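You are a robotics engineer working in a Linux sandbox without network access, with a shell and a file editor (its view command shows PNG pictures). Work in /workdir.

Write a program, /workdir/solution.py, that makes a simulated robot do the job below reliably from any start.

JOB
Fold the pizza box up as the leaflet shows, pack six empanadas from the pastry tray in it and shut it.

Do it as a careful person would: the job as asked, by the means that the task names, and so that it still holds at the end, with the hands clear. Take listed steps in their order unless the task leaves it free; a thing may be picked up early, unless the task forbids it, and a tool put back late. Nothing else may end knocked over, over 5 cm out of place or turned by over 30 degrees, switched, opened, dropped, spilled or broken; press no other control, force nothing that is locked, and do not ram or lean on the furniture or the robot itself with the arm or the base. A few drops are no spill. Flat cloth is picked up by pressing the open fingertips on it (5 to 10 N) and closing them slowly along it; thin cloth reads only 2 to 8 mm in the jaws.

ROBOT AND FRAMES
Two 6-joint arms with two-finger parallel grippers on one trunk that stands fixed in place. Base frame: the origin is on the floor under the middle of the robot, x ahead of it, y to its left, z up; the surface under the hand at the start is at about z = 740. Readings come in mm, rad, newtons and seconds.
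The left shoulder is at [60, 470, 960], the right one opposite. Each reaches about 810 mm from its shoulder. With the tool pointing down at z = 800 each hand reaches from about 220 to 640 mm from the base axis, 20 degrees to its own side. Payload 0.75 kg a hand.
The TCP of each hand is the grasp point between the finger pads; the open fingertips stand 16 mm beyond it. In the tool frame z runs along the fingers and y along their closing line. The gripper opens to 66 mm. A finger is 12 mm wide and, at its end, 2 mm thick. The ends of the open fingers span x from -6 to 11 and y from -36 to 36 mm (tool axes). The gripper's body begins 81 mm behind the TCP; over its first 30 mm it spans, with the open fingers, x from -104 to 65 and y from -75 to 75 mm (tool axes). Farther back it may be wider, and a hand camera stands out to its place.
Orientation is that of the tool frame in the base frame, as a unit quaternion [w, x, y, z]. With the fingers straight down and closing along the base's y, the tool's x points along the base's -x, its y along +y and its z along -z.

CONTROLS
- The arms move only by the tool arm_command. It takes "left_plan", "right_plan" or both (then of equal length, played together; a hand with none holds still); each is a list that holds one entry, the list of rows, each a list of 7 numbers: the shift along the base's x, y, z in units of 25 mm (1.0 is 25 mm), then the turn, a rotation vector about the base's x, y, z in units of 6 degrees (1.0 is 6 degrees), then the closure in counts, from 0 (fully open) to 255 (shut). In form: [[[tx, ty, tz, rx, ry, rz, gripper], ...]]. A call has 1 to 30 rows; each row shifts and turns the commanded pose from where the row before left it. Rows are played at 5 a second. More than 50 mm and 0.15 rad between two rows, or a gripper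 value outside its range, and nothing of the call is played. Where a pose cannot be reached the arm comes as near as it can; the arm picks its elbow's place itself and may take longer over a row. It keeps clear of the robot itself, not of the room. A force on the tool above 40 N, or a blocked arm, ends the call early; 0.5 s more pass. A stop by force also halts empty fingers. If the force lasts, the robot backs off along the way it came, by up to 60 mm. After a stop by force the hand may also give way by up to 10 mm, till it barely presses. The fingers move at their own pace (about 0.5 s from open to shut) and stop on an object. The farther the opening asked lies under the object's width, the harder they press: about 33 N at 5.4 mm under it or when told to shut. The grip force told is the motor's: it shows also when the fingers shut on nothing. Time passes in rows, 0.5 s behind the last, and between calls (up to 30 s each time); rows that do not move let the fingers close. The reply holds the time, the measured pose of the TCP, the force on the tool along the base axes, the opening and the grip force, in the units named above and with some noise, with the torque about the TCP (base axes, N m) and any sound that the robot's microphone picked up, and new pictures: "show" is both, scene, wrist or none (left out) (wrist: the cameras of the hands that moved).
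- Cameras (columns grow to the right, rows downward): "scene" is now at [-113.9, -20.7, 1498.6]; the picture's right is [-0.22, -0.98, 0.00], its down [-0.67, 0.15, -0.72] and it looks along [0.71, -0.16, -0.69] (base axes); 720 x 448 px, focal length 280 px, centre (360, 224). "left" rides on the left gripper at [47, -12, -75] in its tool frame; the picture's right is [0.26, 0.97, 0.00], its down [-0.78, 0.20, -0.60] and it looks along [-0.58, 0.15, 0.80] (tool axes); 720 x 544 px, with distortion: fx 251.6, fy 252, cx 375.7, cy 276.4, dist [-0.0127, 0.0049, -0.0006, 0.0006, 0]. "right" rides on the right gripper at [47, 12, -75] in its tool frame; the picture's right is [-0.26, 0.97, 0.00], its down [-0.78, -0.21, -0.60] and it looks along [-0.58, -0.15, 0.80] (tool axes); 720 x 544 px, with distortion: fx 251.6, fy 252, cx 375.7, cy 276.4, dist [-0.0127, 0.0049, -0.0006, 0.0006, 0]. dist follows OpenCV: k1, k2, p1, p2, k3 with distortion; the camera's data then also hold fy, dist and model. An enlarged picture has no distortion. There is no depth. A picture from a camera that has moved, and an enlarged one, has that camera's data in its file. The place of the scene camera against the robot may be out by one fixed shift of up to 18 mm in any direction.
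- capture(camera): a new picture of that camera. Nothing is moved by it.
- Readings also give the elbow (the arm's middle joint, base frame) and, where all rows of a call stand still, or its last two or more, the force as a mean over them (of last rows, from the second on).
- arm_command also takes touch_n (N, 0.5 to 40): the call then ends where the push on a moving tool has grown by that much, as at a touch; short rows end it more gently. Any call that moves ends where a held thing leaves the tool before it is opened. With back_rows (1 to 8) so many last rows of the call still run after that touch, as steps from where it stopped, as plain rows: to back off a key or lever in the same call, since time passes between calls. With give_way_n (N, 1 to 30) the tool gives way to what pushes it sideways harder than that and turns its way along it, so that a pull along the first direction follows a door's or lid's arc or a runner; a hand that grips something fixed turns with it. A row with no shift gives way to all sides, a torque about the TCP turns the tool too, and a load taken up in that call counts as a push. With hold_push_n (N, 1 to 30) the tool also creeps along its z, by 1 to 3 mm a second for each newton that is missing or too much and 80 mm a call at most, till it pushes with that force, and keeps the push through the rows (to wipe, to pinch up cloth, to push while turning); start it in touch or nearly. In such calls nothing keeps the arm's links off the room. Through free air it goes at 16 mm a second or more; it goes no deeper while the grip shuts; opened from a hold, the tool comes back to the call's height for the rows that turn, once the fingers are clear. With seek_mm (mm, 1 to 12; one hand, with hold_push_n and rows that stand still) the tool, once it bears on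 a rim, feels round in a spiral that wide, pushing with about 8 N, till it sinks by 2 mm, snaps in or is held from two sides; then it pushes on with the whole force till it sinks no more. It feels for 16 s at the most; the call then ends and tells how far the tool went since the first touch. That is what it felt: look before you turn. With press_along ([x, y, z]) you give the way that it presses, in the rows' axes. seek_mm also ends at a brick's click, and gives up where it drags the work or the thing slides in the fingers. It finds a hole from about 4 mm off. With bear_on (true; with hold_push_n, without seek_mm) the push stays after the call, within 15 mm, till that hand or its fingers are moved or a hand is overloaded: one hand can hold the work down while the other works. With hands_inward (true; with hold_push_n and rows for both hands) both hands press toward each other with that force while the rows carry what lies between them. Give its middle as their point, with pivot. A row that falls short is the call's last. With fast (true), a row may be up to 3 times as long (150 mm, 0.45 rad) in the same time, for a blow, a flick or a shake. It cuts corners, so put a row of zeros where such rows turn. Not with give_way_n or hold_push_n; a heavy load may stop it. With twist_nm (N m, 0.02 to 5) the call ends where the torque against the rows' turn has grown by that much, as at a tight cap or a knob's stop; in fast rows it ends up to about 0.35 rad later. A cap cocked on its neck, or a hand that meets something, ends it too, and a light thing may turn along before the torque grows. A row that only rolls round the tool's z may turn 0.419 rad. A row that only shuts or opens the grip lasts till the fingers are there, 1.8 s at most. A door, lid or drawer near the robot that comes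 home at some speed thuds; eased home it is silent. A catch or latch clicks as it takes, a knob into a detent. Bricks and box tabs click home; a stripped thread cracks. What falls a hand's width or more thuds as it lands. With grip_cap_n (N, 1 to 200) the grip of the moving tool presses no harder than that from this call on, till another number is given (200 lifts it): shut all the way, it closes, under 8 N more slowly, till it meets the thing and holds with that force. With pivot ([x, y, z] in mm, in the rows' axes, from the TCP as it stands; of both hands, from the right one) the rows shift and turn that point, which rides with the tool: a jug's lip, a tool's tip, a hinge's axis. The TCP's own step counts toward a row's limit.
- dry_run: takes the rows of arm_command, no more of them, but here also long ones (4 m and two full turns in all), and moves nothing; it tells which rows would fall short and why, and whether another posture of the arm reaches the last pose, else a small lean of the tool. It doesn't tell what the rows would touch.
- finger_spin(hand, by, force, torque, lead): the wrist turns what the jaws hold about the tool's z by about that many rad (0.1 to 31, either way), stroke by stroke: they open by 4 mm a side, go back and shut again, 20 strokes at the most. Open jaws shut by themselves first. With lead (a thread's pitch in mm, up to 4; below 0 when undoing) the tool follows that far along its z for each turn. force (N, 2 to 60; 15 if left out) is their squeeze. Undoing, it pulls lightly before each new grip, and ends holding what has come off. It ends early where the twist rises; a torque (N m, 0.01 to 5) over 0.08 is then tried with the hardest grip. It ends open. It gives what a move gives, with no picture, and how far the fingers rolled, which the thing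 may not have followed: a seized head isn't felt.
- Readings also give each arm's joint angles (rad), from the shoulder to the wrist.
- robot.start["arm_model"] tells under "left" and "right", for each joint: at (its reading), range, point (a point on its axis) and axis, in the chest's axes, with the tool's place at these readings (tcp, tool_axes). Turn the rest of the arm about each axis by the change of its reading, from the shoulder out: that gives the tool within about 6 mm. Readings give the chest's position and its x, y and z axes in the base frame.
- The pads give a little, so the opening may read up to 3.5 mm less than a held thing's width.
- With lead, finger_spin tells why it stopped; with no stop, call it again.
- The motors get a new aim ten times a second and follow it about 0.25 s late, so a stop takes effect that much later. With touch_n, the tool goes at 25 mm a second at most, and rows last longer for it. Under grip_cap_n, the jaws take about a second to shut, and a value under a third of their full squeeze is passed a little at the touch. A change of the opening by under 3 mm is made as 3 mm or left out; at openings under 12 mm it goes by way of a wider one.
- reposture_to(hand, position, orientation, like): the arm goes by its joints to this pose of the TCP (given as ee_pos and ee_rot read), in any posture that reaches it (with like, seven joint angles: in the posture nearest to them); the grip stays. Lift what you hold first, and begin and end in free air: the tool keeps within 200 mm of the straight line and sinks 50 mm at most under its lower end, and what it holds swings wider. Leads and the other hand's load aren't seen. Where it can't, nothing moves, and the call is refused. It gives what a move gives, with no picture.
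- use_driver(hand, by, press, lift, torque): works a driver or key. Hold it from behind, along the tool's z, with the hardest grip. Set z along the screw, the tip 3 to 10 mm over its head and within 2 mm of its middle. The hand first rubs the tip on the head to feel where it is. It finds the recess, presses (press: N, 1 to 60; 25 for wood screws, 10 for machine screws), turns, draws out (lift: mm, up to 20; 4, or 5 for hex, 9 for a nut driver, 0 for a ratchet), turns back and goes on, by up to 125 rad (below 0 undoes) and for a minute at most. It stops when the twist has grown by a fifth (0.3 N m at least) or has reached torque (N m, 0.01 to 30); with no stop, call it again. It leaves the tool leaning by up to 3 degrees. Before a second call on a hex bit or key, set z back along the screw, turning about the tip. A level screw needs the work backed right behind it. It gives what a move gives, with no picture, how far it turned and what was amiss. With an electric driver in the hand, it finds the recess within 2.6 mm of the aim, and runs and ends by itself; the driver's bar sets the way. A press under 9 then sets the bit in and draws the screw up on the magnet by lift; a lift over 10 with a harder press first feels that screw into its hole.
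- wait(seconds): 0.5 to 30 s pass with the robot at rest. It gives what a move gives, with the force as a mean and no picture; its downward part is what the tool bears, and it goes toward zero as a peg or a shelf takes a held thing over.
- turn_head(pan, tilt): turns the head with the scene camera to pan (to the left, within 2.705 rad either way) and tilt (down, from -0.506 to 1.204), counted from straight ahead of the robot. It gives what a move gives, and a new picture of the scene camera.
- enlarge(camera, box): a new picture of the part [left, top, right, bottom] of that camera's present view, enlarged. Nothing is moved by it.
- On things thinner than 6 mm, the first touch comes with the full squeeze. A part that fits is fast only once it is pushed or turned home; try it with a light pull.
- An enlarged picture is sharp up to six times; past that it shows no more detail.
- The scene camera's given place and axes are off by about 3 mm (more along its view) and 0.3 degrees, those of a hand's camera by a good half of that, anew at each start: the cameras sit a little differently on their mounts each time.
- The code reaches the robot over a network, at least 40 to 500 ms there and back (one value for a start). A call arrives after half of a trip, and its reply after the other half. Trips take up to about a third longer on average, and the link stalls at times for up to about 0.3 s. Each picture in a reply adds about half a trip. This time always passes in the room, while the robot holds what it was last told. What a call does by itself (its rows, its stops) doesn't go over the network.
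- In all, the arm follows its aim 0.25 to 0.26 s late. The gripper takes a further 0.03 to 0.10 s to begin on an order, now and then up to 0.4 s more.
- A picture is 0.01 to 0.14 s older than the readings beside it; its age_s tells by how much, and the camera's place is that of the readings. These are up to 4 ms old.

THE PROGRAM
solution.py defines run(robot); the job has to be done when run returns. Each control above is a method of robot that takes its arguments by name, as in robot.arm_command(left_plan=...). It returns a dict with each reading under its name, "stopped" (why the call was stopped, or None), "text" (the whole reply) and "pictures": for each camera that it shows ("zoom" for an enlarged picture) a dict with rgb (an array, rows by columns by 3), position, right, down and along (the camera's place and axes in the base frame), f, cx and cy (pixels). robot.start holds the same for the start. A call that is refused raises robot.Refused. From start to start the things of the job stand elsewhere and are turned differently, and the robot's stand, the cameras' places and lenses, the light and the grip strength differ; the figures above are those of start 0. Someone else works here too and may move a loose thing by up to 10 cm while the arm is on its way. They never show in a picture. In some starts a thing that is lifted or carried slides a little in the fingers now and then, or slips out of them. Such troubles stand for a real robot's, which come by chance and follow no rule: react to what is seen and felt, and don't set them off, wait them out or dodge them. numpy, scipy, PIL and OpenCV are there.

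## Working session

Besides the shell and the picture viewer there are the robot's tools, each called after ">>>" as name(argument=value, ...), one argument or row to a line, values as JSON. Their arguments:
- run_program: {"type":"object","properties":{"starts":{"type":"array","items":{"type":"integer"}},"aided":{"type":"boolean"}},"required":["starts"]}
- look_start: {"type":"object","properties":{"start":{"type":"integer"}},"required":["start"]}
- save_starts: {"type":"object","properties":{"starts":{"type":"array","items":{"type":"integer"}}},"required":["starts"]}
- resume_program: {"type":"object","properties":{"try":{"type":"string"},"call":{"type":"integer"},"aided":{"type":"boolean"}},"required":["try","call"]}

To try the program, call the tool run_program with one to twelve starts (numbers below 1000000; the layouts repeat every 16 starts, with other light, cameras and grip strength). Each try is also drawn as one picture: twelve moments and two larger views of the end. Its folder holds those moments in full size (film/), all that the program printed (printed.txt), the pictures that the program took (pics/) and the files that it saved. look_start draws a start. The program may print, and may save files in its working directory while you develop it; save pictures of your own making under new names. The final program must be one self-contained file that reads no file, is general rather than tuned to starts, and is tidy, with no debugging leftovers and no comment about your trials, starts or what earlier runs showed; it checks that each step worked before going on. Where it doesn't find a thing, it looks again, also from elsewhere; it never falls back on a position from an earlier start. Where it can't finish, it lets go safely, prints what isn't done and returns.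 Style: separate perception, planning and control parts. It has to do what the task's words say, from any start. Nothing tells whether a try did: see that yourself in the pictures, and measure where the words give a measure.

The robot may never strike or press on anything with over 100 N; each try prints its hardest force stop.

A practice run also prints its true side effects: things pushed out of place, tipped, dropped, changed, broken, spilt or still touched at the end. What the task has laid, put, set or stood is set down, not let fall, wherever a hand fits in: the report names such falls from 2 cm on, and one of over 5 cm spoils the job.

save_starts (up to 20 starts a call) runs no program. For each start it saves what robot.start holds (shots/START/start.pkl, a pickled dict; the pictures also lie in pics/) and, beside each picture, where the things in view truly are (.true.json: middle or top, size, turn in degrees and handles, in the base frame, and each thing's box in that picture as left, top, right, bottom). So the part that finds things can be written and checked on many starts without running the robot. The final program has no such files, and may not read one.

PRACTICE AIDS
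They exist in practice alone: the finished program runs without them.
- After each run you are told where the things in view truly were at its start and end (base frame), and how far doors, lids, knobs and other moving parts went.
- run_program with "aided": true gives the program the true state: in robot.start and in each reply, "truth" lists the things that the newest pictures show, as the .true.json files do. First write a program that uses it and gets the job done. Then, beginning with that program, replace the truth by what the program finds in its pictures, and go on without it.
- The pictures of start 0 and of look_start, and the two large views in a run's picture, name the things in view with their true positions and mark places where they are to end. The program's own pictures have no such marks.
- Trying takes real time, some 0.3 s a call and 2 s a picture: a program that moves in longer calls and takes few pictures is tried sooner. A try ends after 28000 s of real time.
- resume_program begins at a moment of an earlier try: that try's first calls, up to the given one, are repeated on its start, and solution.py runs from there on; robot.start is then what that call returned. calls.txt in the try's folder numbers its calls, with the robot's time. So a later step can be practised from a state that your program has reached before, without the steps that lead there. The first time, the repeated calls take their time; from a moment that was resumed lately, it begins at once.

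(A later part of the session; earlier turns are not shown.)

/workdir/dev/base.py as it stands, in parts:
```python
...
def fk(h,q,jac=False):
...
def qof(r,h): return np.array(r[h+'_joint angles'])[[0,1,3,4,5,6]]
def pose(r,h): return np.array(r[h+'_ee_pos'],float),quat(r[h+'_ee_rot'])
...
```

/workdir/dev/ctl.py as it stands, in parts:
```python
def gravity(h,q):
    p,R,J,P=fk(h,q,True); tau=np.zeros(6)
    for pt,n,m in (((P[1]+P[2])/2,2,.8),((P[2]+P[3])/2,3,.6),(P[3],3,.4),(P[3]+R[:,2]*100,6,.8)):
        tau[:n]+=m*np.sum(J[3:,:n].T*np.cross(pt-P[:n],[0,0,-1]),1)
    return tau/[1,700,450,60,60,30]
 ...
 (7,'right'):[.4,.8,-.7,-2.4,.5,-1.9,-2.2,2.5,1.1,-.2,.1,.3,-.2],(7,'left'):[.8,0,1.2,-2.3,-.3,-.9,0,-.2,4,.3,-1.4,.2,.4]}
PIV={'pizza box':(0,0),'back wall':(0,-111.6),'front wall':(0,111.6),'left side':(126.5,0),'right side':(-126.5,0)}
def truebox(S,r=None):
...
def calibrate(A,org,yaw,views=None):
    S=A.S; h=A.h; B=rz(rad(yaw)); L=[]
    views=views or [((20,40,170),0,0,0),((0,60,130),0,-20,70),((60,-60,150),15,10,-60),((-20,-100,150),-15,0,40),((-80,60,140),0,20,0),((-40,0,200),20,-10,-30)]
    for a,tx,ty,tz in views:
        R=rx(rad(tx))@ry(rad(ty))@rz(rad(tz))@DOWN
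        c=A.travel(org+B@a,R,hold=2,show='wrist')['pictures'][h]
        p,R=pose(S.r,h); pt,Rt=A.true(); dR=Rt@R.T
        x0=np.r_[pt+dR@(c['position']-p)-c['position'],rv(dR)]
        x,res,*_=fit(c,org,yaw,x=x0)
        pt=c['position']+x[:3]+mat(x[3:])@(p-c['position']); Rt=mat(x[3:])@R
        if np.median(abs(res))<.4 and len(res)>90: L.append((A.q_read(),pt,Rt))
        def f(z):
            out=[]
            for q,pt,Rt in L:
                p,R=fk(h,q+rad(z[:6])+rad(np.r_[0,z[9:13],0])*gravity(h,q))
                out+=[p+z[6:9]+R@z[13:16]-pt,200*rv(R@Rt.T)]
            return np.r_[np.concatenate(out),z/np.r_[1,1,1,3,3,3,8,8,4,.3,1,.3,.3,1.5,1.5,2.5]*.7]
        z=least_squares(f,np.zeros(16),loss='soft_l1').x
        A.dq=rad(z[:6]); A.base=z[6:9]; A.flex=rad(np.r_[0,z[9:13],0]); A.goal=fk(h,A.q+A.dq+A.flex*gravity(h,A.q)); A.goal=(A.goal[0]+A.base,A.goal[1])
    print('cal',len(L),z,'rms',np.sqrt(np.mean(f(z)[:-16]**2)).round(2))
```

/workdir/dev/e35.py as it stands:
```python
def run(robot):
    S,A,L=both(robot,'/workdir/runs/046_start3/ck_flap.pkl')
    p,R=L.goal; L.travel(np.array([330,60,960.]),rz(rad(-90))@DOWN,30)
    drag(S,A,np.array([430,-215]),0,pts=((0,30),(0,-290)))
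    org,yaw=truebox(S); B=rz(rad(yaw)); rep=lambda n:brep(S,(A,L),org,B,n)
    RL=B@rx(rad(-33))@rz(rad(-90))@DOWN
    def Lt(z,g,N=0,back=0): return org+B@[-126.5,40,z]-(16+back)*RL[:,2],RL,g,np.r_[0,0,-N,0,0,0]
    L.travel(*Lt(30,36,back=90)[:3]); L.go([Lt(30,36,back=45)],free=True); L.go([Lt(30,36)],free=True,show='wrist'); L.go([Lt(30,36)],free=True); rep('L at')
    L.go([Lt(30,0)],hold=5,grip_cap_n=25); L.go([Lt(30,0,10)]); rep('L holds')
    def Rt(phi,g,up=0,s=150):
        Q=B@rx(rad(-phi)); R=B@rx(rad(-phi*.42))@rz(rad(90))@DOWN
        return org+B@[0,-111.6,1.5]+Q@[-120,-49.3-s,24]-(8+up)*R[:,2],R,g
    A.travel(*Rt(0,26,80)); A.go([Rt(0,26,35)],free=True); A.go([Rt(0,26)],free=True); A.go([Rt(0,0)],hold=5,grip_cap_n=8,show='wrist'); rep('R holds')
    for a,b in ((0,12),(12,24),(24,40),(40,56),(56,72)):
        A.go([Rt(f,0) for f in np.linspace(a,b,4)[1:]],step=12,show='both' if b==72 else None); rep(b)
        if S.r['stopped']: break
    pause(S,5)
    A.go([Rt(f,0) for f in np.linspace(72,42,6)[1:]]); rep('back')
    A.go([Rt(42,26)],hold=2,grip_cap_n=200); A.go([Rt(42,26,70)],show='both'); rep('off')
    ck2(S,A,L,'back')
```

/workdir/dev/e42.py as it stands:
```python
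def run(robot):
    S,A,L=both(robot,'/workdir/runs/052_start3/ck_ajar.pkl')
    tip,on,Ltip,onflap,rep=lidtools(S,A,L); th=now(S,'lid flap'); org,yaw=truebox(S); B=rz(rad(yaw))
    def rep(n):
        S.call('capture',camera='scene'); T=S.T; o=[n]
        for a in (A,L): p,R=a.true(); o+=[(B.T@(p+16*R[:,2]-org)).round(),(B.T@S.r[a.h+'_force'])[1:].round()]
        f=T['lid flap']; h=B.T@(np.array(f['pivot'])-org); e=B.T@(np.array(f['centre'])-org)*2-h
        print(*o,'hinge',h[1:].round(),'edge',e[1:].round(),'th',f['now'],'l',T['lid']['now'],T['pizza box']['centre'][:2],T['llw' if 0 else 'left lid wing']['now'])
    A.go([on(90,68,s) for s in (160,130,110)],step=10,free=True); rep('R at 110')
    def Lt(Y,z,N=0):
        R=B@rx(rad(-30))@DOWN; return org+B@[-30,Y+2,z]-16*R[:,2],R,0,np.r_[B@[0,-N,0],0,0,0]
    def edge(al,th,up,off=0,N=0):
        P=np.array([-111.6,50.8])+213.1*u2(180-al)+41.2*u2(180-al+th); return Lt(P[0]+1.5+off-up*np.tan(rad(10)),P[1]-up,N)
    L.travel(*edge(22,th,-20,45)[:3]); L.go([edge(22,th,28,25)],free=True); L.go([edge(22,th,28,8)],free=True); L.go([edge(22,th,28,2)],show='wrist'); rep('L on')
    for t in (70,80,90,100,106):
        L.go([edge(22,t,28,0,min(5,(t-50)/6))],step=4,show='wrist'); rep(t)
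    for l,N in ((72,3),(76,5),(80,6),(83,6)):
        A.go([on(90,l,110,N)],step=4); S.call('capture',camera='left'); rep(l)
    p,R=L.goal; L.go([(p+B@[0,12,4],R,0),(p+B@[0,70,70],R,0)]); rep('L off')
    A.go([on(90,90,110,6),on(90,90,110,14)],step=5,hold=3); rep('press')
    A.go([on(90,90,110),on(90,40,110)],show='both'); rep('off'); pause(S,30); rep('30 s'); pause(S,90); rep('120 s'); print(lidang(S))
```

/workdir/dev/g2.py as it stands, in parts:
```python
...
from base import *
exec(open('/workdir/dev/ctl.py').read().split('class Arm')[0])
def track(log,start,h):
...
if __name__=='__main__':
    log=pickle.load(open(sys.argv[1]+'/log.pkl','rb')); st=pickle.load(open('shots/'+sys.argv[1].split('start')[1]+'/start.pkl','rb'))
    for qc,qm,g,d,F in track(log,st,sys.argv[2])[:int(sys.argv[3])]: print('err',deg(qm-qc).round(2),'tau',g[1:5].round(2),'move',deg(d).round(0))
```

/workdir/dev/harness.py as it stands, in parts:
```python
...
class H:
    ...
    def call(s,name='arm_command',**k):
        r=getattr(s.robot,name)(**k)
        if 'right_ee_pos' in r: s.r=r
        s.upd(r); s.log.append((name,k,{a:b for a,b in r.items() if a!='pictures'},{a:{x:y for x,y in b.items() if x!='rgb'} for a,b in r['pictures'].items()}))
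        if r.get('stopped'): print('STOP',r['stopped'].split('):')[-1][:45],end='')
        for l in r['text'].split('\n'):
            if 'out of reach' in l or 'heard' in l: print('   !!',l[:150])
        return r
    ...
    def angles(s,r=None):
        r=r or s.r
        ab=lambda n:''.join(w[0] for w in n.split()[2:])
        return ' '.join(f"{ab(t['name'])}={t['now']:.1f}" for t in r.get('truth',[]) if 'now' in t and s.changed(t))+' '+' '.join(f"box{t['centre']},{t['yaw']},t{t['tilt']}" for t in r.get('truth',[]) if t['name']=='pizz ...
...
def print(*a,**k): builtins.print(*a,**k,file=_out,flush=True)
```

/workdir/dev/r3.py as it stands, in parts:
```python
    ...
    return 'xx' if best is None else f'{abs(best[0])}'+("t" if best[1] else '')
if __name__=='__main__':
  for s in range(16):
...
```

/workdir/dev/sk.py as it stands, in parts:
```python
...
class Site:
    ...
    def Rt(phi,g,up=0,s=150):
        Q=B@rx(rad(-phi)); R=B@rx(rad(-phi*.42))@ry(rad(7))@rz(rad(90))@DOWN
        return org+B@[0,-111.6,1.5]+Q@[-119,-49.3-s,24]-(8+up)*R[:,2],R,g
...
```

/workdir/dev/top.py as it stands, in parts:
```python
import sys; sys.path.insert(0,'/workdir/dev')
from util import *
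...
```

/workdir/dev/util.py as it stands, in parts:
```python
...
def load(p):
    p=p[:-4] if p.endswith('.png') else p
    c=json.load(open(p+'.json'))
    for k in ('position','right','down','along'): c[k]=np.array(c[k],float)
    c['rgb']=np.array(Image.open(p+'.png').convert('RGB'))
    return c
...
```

View /workdir/v/s.png

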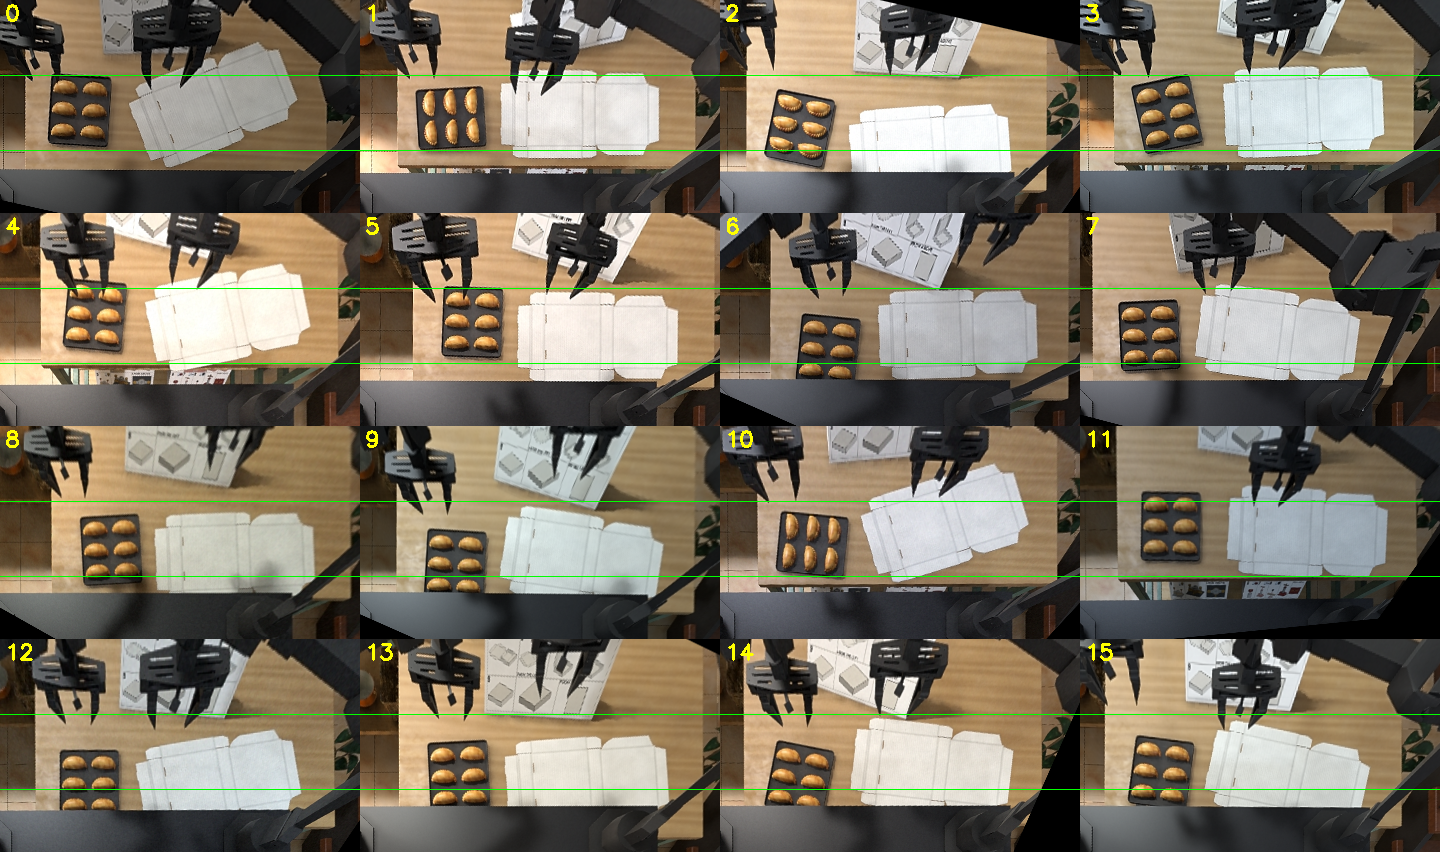

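```bash
mkdir -p /workdir/src && cd /workdir/src && cat > 10_geometry.py <<'E'
"""Folds a pizza box from its flat blank, packs six empanadas in it and shuts it.

Parts: geometry, box model, perception, arm control, planning, job.
Lengths are in mm, forces in N, and angles in degrees unless they are joint angles.
"""
import copy
import itertools

import cv2
import numpy as np
from scipy.ndimage import map_coordinates
from scipy.optimize import least_squares
from scipy.spatial.transform import Rotation

TABLE = 740.0
UP = np.array([0.0, 0.0, 1.0])
DOWN = np.diag([-1.0, 1.0, -1.0])       # fingers down, closing along y
norm = np.linalg.norm


class Failure(Exception):
    """A step of the job could not be done."""


# =============================================================================
# Geometry
# =============================================================================

def cos(angle):
    return np.cos(np.radians(angle))


def sin(angle):
    return np.sin(np.radians(angle))


def rx(angle):
    c, s = cos(angle), sin(angle)
    return np.array([[1, 0, 0], [0, c, -s], [0, s, c]])


def ry(angle):
    c, s = cos(angle), sin(angle)
    return np.array([[c, 0, s], [0, 1, 0], [-s, 0, c]])


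def rz(angle):
    c, s = cos(angle), sin(angle)
    return np.array([[c, -s, 0], [s, c, 0], [0, 0, 1]])


def rotvec(matrix):
    return Rotation.from_matrix(matrix).as_rotvec()


def rotation(vector):
    return cv2.Rodrigues(np.asarray(vector, float))[0]


def wrap(angle, period=360.0):
    return (angle + period / 2) % period - period / 2


def swing(angle):
    """Direction, as (inward, up), of a panel that has been folded up by this angle."""
    return np.array([-cos(angle), sin(angle)])


E
cat > 20_box.py <<'E'
# =============================================================================
# Box model
#
# Box frame: origin under the middle of the base, +Y toward the front wall,
# +X toward the far side. Panels are given as they lie in the flat blank.
# =============================================================================

CARD = 3.0
SIDE_X, EAR_Y, WALL_Y, WING_X = 126.5, 108.2, 111.6, 122.0
WALL, TOP, INNER, LID, SIDE, WING, FLAP = 49.3, 6.6, 47.0, 213.1, 49.5, 40.3, 41.2
TOP_Y = WALL_Y + WALL
INNER_Y = TOP_Y + TOP
FLAP_Y = -(WALL_Y + WALL + LID)


class Panel:
    """A stiff piece of card, hinged to its parent, with points along its outline."""

    def __init__(self, parent, hinge, out, outline, creases):
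        self.parent = parent
        self.hinge = np.array([*hinge, CARD / 2])
        self.out = np.array([*out, 0.0])
        self.axis = np.cross(self.out, UP)
        self.outline = np.array(outline, float)
        self.length = float(((self.outline - hinge) @ out).max())
        ends = np.roll(self.outline, -1, axis=0)
        sense = np.sign(cv2.contourArea(self.outline.astype(np.float32), True))
        points, normals, cut = [], [], []
        for i, (a, b) in enumerate(zip(self.outline, ends)):
            size = norm(b - a)
            for t in np.linspace(2.5, size - 2.5, int(size / 6) + 1) / size if size > 9 else []:
                points.append(a + t * (b - a))
                normals.append(sense * np.array([b[1] - a[1], a[0] - b[0]]) / size)
                cut.append(i not in creases)
        self.points, self.normals = np.reshape(points, (-1, 2)), np.reshape(normals, (-1, 2))
        self.cut = np.array(cut, bool)
        hull = cv2.convexHull(self.outline.astype(np.float32))[:, 0].astype(float)
        sides = np.roll(hull, -1, axis=0) - hull
        self.bounds = np.c_[sides[:, 1], -sides[:, 0]] / norm(sides, axis=1)[:, None]
        self.limits = np.sum(self.bounds * hull, axis=1)


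def make_panels():
    def mirrored(half):
        return half + [(-x, y) for x, y in reversed(half)]

    panels = {"base": Panel(None, (0, 0), (1, 0),
                            mirrored([(SIDE_X, -WALL_Y), (SIDE_X, WALL_Y)]), range(4))}
    for name, s in (("far", 1), ("near", -1)):
        panels[name + " side"] = Panel(
            "base", (s * SIDE_X, 0), (s, 0),
            [(s * SIDE_X, -EAR_Y), (s * 176, -EAR_Y), (s * 176, EAR_Y), (s * SIDE_X, EAR_Y)],
            (0, 2, 3))
        for end, e, tip, shoulder in (("front", 1, 167.9, 147.7), ("back", -1, 163.2, 144.4)):
            outline = [(130.5, EAR_Y), (130.5, tip), (164.2, tip), (174.1, shoulder), (174.1, EAR_Y)]
            panels[f"{name} {end} ear"] = Panel(name + " side", (s * SIDE_X, e * EAR_Y), (0, e),
                                                [(s * x, e * y) for x, y in outline], (4,))
    panels["front wall"] = Panel("base", (0, WALL_Y), (0, 1),
                                 mirrored([(128.7, WALL_Y), (128.7, TOP_Y)]), (1, 3))
    panels["wall top"] = Panel("front wall", (0, TOP_Y), (0, 1),
                               mirrored([(124.4, TOP_Y), (124.4, INNER_Y)]), (1, 3))
    panels["inner wall"] = Panel(
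        "wall top", (0, INNER_Y), (0, 1),
        mirrored([(124.4, INNER_Y), (121.7, 214.3), (88, 214.3), (86, 217.4), (57, 217.4),
                  (55, 214.5)]), (11,))
    panels["back wall"] = Panel("base", (0, -WALL_Y), (0, -1),
                                mirrored([(127.6, -WALL_Y), (127.6, -TOP_Y)]), (1, 3))
    panels["lid"] = Panel("back wall", (0, -TOP_Y), (0, -1),
                          mirrored([(WING_X, -TOP_Y), (WING_X, FLAP_Y)]), range(4))
    for name, s in (("far", 1), ("near", -1)):
        outline = [(WING_X, -166.4), (132, -173), (147, -185.5), (162.3, -210), (162.3, -353),
                   (WING_X, -367.9)]
        panels[name + " wing"] = Panel("lid", (s * WING_X, 0), (s, 0),
                                       [(s * x, y) for x, y in outline], (5,))
    panels["flap"] = Panel("lid", (0, FLAP_Y), (0, -1),
                           mirrored([(116.5, FLAP_Y), (105, FLAP_Y - FLAP)]), (3,))
    return panels


PANELS = make_panels()


class Box:
    """Where the box stands (x, y, yaw) and how far each of its creases is folded."""

    def __init__(self, x, y, yaw):
        self.state = {"x": x, "y": y, "yaw": yaw, **dict.fromkeys(PANELS, 0.0)}

    def __getitem__(self, name):
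        return self.state[name]

    def changed(self, values):
        box = copy.copy(self)
        box.state = {**self.state, **values}
        return box

    @property
    def origin(self):
        return np.array([self["x"], self["y"], TABLE])

    @property
    def axes(self):
        return rz(self["yaw"])

    def at(self, x, y, z):
        return self.origin + self.axes @ [x, y, z]

    def local(self, point):
        return (point - self.origin) @ self.axes

    def frames(self):
        """For each panel, the turn and shift that take it from the flat blank to its place."""
        frames = {None: (self.axes, self.origin)}
        for name, panel in PANELS.items():
            turn, shift = frames[panel.parent]
            fold = rotation(panel.axis * np.radians(self[name]))
            frames[name] = (turn @ fold, shift + turn @ (panel.hinge - fold @ panel.hinge))
        return [frames[name] for name in PANELS]

    def outlines(self):
        return [np.c_[panel.outline, np.full(len(panel.outline), CARD / 2)] @ turn.T + shift
                for panel, (turn, shift) in zip(PANELS.values(), self.frames())]


E
cat > 30_view.py <<'E'
# =============================================================================
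# Perception
# =============================================================================

PLATE_SHADOW = 240.0    # the robot's own plate hides the table nearer than this from its head
STEP = 0.16             # least fall in tone across the card's edge


class View:
    """A picture with its camera. Its tone is high on white card, low on wood and cut edges."""

    def __init__(self, picture, fixed=False):
        self.fixed = fixed
        self.position = np.array(picture["position"], float)
        self.axes = np.array([picture[name] for name in ("right", "down", "along")], float).T
        self.focal = np.array([picture["f"], picture.get("fy") or picture["f"]], float)
        self.centre = np.array([picture["cx"], picture["cy"]], float)
        self.dist = np.array(picture.get("dist") or np.zeros(5), float)
        rgb = cv2.GaussianBlur(picture["rgb"].astype(np.float32), (0, 0), 0.6)
        red, blue = np.log(rgb[..., 0] + 8), np.log(rgb[..., 2] + 8)
        self.chroma = blue - red
        self.tone = blue - 0.6 * red
        bright = rgb.max(axis=2)
        dark = (bright < 0.36 * np.percentile(bright, 92)).astype(np.uint8)
        self.dark = cv2.morphologyEx(dark, cv2.MORPH_OPEN, np.ones((7, 7), np.uint8))
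        self.hidden = cv2.dilate(self.dark, np.ones((7, 7), np.uint8))

    def moved(self, error):
        """The same picture, from a camera shifted by error[:3] and turned by error[3:]."""
        view = copy.copy(self)
        view.position = self.position + error[:3]
        view.axes = rotation(np.radians(error[3:])) @ self.axes
        return view

    def project(self, points):
        local = (points - self.position) @ self.axes
        x, y = np.moveaxis(local[..., :2] / np.maximum(local[..., 2:], 1e-3), -1, 0)
        k1, k2, p1, p2, _ = self.dist
        r2 = np.minimum(x * x + y * y, 5.0)
        gain = 1 + k1 * r2 + k2 * r2 * r2
        return self.centre + self.focal * np.stack(
            [x * gain + 2 * p1 * x * y + p2 * (r2 + 2 * x * x),
             y * gain + 2 * p2 * x * y + p1 * (r2 + 2 * y * y)], axis=-1)

    def onto(self, points, z):
        """Where the lines of sight through these points meet the level z."""
        rays = points - self.position
        return self.position + rays * (z - self.position[2]) / np.minimum(rays[..., 2:], -1e-3)

    def sample(self, image, pixels, outside=0.0, order=1):
        return map_coordinates(image, [pixels[..., 1], pixels[..., 0]], order=order, cval=outside)


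class Edges:
    """Those points of the box's outline at which a view should show a white face ending."""

    def __init__(self, box, view, clear=2.5):
        frames = box.frames()
        panel, flat, out, cut, slant = [], [], [], [], []
        for i, (p, (turn, shift)) in enumerate(zip(PANELS.values(), frames)):
            eye = (view.position - shift) @ turn
            points = np.c_[p.points, np.full(len(p.points), CARD * (eye[2] > CARD / 2))]
            rays = eye - points
            size = norm(rays, axis=1)
            band = CARD * np.sum(rays[:, :2] * p.normals, axis=1) / size ** 2 * view.focal[0]
            panel += [i] * len(points)
            flat.append(points)
            out.append(np.c_[p.normals, np.zeros(len(points))])
            cut.append(p.cut & (band > 1.2))
            slant.append(abs(rays[:, 2]) / size)
        self.panel, self.flat = np.array(panel), np.vstack(flat)
        points = self.points(box)
        out = np.einsum("nij,nj->ni", np.array([f[0] for f in frames])[self.panel], np.vstack(out))
        along = np.cross(out, np.array([f[0][:, 2] for f in frames])[self.panel])
        pixels = view.project(points)
        tangent = view.project(points + 0.5 * along) - pixels
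        normal = np.c_[tangent[:, 1], -tangent[:, 0]] / (norm(tangent, axis=1)[:, None] + 1e-9)
        scale = np.sum((view.project(points + 0.5 * out) - pixels) * normal, axis=1) * 2
        beyond = points + out * np.minimum(clear / (abs(scale) + 1e-9), 25)[:, None]
        keep = (self.cover(points, frames, view, 1.0) > 0.985) & (np.concatenate(slant) > 0.15)
        keep &= np.concatenate(cut) | np.isinf(self.cover(beyond, frames, view, 0.0))
        keep &= (points - view.position) @ view.axes[:, 2] > 30
        keep &= view.sample(view.hidden, pixels, 1, 0) == 0
        if view.fixed:
            keep &= view.onto(points, TABLE)[:, 0] > PLATE_SHADOW
        self.panel, self.flat, self.pixels = self.panel[keep], self.flat[keep], pixels[keep]
        self.normal = (normal * np.sign(scale)[:, None])[keep]
        self.view = view

    def cover(self, points, frames, view, margin):
        """Share of the way from the camera to each point at which another panel is met."""
        nearest = np.full(len(points), np.inf)
        for i, (p, (turn, shift)) in enumerate(zip(PANELS.values(), frames)):
            eye, rays = (view.position - shift) @ turn, (points - view.position) @ turn
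            share = (CARD / 2 - eye[2]) / np.where(rays[:, 2] == 0, 1e-9, rays[:, 2])
            spot = eye[:2] + share[:, None] * rays[:, :2]
            met = (spot @ p.bounds.T < p.limits + margin).all(axis=1) & (share > 0)
            nearest = np.where(met & (self.panel != i), np.minimum(nearest, share), nearest)
        return nearest

    def points(self, box):
        turns, shifts = (np.array(part)[self.panel] for part in zip(*box.frames()))
        return np.einsum("nij,nj->ni", turns, self.flat) + shifts

    def search(self, reach, shift=(0, 0)):
        """Offset and strength of the best fall in tone within reach, along each normal."""
        offsets = np.arange(-reach - 1.5, reach + 1.6, 0.5)
        line = (self.pixels + shift)[:, None] + offsets[:, None] * self.normal[:, None]
        tone = self.view.sample(self.view.tone, line)
        fall = tone[:, :-4] - tone[:, 4:]
        fall[self.view.sample(self.view.hidden, line, 1, 0)[:, 2:-2] > 0] = 0
        offsets = offsets[2:-2]
        best = 1 + np.argmax((fall * (1 - 0.4 * (offsets / (reach + 1)) ** 2))[:, 1:-1], axis=1)
        before, peak, after = (fall[np.arange(len(best)), best + k] for k in (-1, 0, 1))
        fine = 0.25 * (before - after) / np.minimum(before - 2 * peak + after, -1e-6)
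        return offsets[best] + np.clip(fine, -0.5, 0.5), peak * (peak >= np.maximum(before, after))

    def support(self, reach=1.5):
        """For each point, from 0 to 1, how well the picture shows an edge there."""
        return np.clip(self.search(reach)[1] / STEP - 0.5, 0, 1)


def fit(box, views, names, slack, reaches=(12, 6, 3, 2)):
    """Fits the named values of the box, and the views' cameras, to the edges in the pictures.

    slack holds, for each view, None or how far its camera may be out (mm, degrees).
    """
    loose = [i for i, s in enumerate(slack) if s]
    spread = np.array([30.0] * len(names) + [v for i in loose for v in np.repeat(slack[i], 3)])
    start = np.array([box[name] for name in names])

    def unpack(x):
        errors = dict(zip(loose, x[len(names):].reshape(-1, 6)))
        return (box.changed(dict(zip(names, start + x[:len(names)]))),
                [view.moved(errors[i]) if i in errors else view for i, view in enumerate(views)])

    x = np.zeros(len(spread))
    for reach in reaches:
        trial, cameras = unpack(x)
        edges = [Edges(trial, view, max(2.5, reach / 2)) for view in cameras]
        found = [e.search(reach) for e in edges]

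        def misfit(x):
            trial, cameras = unpack(x)
            return np.concatenate([
                (np.sum((view.project(e.points(trial)) - e.pixels) * e.normal, axis=1) - offset)
                [strength > STEP] for view, e, (offset, strength) in zip(cameras, edges, found)])

        error = misfit(x)
        slope = np.stack([(misfit(x + 0.01 * unit) - error) / 0.01 for unit in np.eye(len(x))], 1)
        step = np.zeros(len(x))
        for width in np.geomspace(reach, max(0.5, reach / 5), 5):
            weight = 0.2 / (1 + ((error + slope @ step) / width) ** 2) / max(0.5, reach / 5) ** 2
            step = -np.linalg.solve(slope.T @ (weight[:, None] * slope) + np.diag(spread ** -2),
                                    slope.T @ (weight * error) + x / spread ** 2)
        x = x + step
    return unpack(x)


E
cd /workdir; cat > dev/data.py <<'E'
import sys,glob,json,pickle,re; sys.path.insert(0,'/workdir/dev')
import numpy as np
from PIL import Image
def src(*pats):
    g={}
    for f in sorted(glob.glob('/workdir/src/[0-9]*.py')): exec(compile(open(f).read(),f,'exec'),g)
    return g
def loadpic(p):
    c=json.load(open(p[:-4]+'.json')); c['rgb']=np.array(Image.open(p).convert('RGB')); return c
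NAME={'left':'far','right':'near'}
def myname(n):
    n=n.replace('pizza box ','').replace('lid wing','wing').replace('lid flap','flap')
    return ' '.join(NAME.get(w,w) for w in n.split())
PIV={'pizza box':(0,0),'back wall':(0,-111.6),'front wall':(0,111.6),'far side':(126.5,0),'near side':(-126.5,0)}
def truepose(T):
    a=[];b=[];y0=None
    for t in T:
        n=myname(t['name'])
        if n in PIV: a.append(PIV[n]); b.append(t.get('pivot',t['centre'])[:2])
        if n=='pizza box': y0=t['yaw']+180
    if len(a)<3: return None
    a=np.array(a,float);b=np.array(b,float);a0,b0=a.mean(0),b.mean(0);H=(a-a0).T@(b-b0); y=np.arctan2(H[0,1]-H[1,0],H[0,0]+H[1,1])
    c,s=np.cos(y),np.sin(y); o=b0-np.array([[c,-s],[s,c]])@a0
    return o[0],o[1],np.degrees(y)
def items(run):
    log=pickle.load(open(run+'/log.pkl','rb')); files={}
    for f in sorted(glob.glob(run+'/pics/*.json')):
        if 'true' in f: continue
        c=json.load(open(f)); files.setdefault(f.split('_')[-1][:-5],[]).append((f[:-5]+'.png',np.array(c['position'])))
    st={}; last=None; out=[]
    for j,(n,k,r,P) in enumerate(log):
        if 'right_ee_pos' in r: last=r
        T=r.get('truth',[]); st.update({myname(t['name']):t['now'] for t in T if 'now' in t}); p=truepose(T)
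        if p: st.update(zip(('x','y','yaw'),p))
        for cam,c in P.items():
            L=files.get(cam,[])
            while L:
                f,pos=L.pop(0)
                if np.abs(pos-np.array(c['position'])).max()<.06: out.append([f,cam,last,dict(st),j]); break
    return out
E
cat > dev/t1.py <<'E'
from data import *
globals().update({k:v for k,v in src().items() if not k.startswith('__')})
import base as b0, time
exec(open('/workdir/dev/ctl.py').read().split('LAG0')[0],b0.__dict__)
par=pickle.load(open('/workdir/runs/046_start3/ck_flap.pkl','rb'))[0]
def camtrue(c,r):
    q=b0.qof(r,'right'); p,R=b0.pose(r,'right'); p0,R0=b0.fk('right',q); pt,Rt=b0.fk('right',q+par['dq']+par['flex']*b0.gravity('right',q)); pt=pt+par['base']+p-p0
    v=View(c); dR=Rt@R0.T; v.position=pt+dR@(v.position-p); v.axes=dR@v.axes; return v
def draw(box,v,rgb):
    im=np.ascontiguousarray(rgb[...,::-1]); e=Edges(box,v); s=e.support()
    for p,k in zip(e.pixels,s): cv2.circle(im,tuple(int(round(a*4)) for a in p),5,(0,200,0) if k>.5 else (0,0,255),-1,shift=2)
    return im,e,s
if __name__=='__main__':
    ims=[]; acc={}; state={}
    for run in ('036','039','046'):
        it=items(f'/workdir/runs/{run}_start3')
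        for i,(f,cam,r,st,j) in enumerate(it):
            state.update(st)
            if cam!='right' or 'x' not in state: continue
            nxt=[a for a in it[i:i+4] if a[1]=='scene' and a[4]<=j+3]
            if not nxt: continue
            s2={**state,**nxt[0][3]}
            c=loadpic(f); v=camtrue(c,r); box=Box(0,0,0).changed(s2); t=time.time()
            bx,(v2,)=fit(box,[v],[],[(3,1)]); dt=time.time()-t
            im,e,s=draw(box,v2,c['rgb']); ims.append(im); off,stg=e.search(3)
            print(f[-26:],len(s),s.mean().round(2),(v2.position-v.position).round(1),np.degrees(rotvec(v2.axes@v.axes.T)).round(1),np.median(abs(off[stg>STEP])).round(2),round(dt,2))
    ims=ims[::max(1,len(ims)//6)][:6]; cv2.imwrite('/workdir/v/s.png',cv2.resize(np.vstack([np.hstack(ims[:3]),np.hstack(ims[3:6])]),None,fx=.75,fy=.75,interpolation=cv2.INTER_AREA))
E
cd dev; python3 t1.py 2>&1 | tail -40
```

```text
Traceback (most recent call last):
  File "/workdir/dev/t1.py", line 24, in <module>
    bx,(v2,)=fit(box,[v],[],[(3,1)]); dt=time.time()-t
             ~~~^^^^^^^^^^^^^^^^^^^^
  File "/workdir/src/30_view.py", line 154, in fit
    step = -np.linalg.solve(slope.T @ (weight[:, None] * slope) + np.diag(spread ** -2),
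                                                                          ~~~~~~~^^~~~
ValueError: Integers to negative integer powers are not allowed.
```

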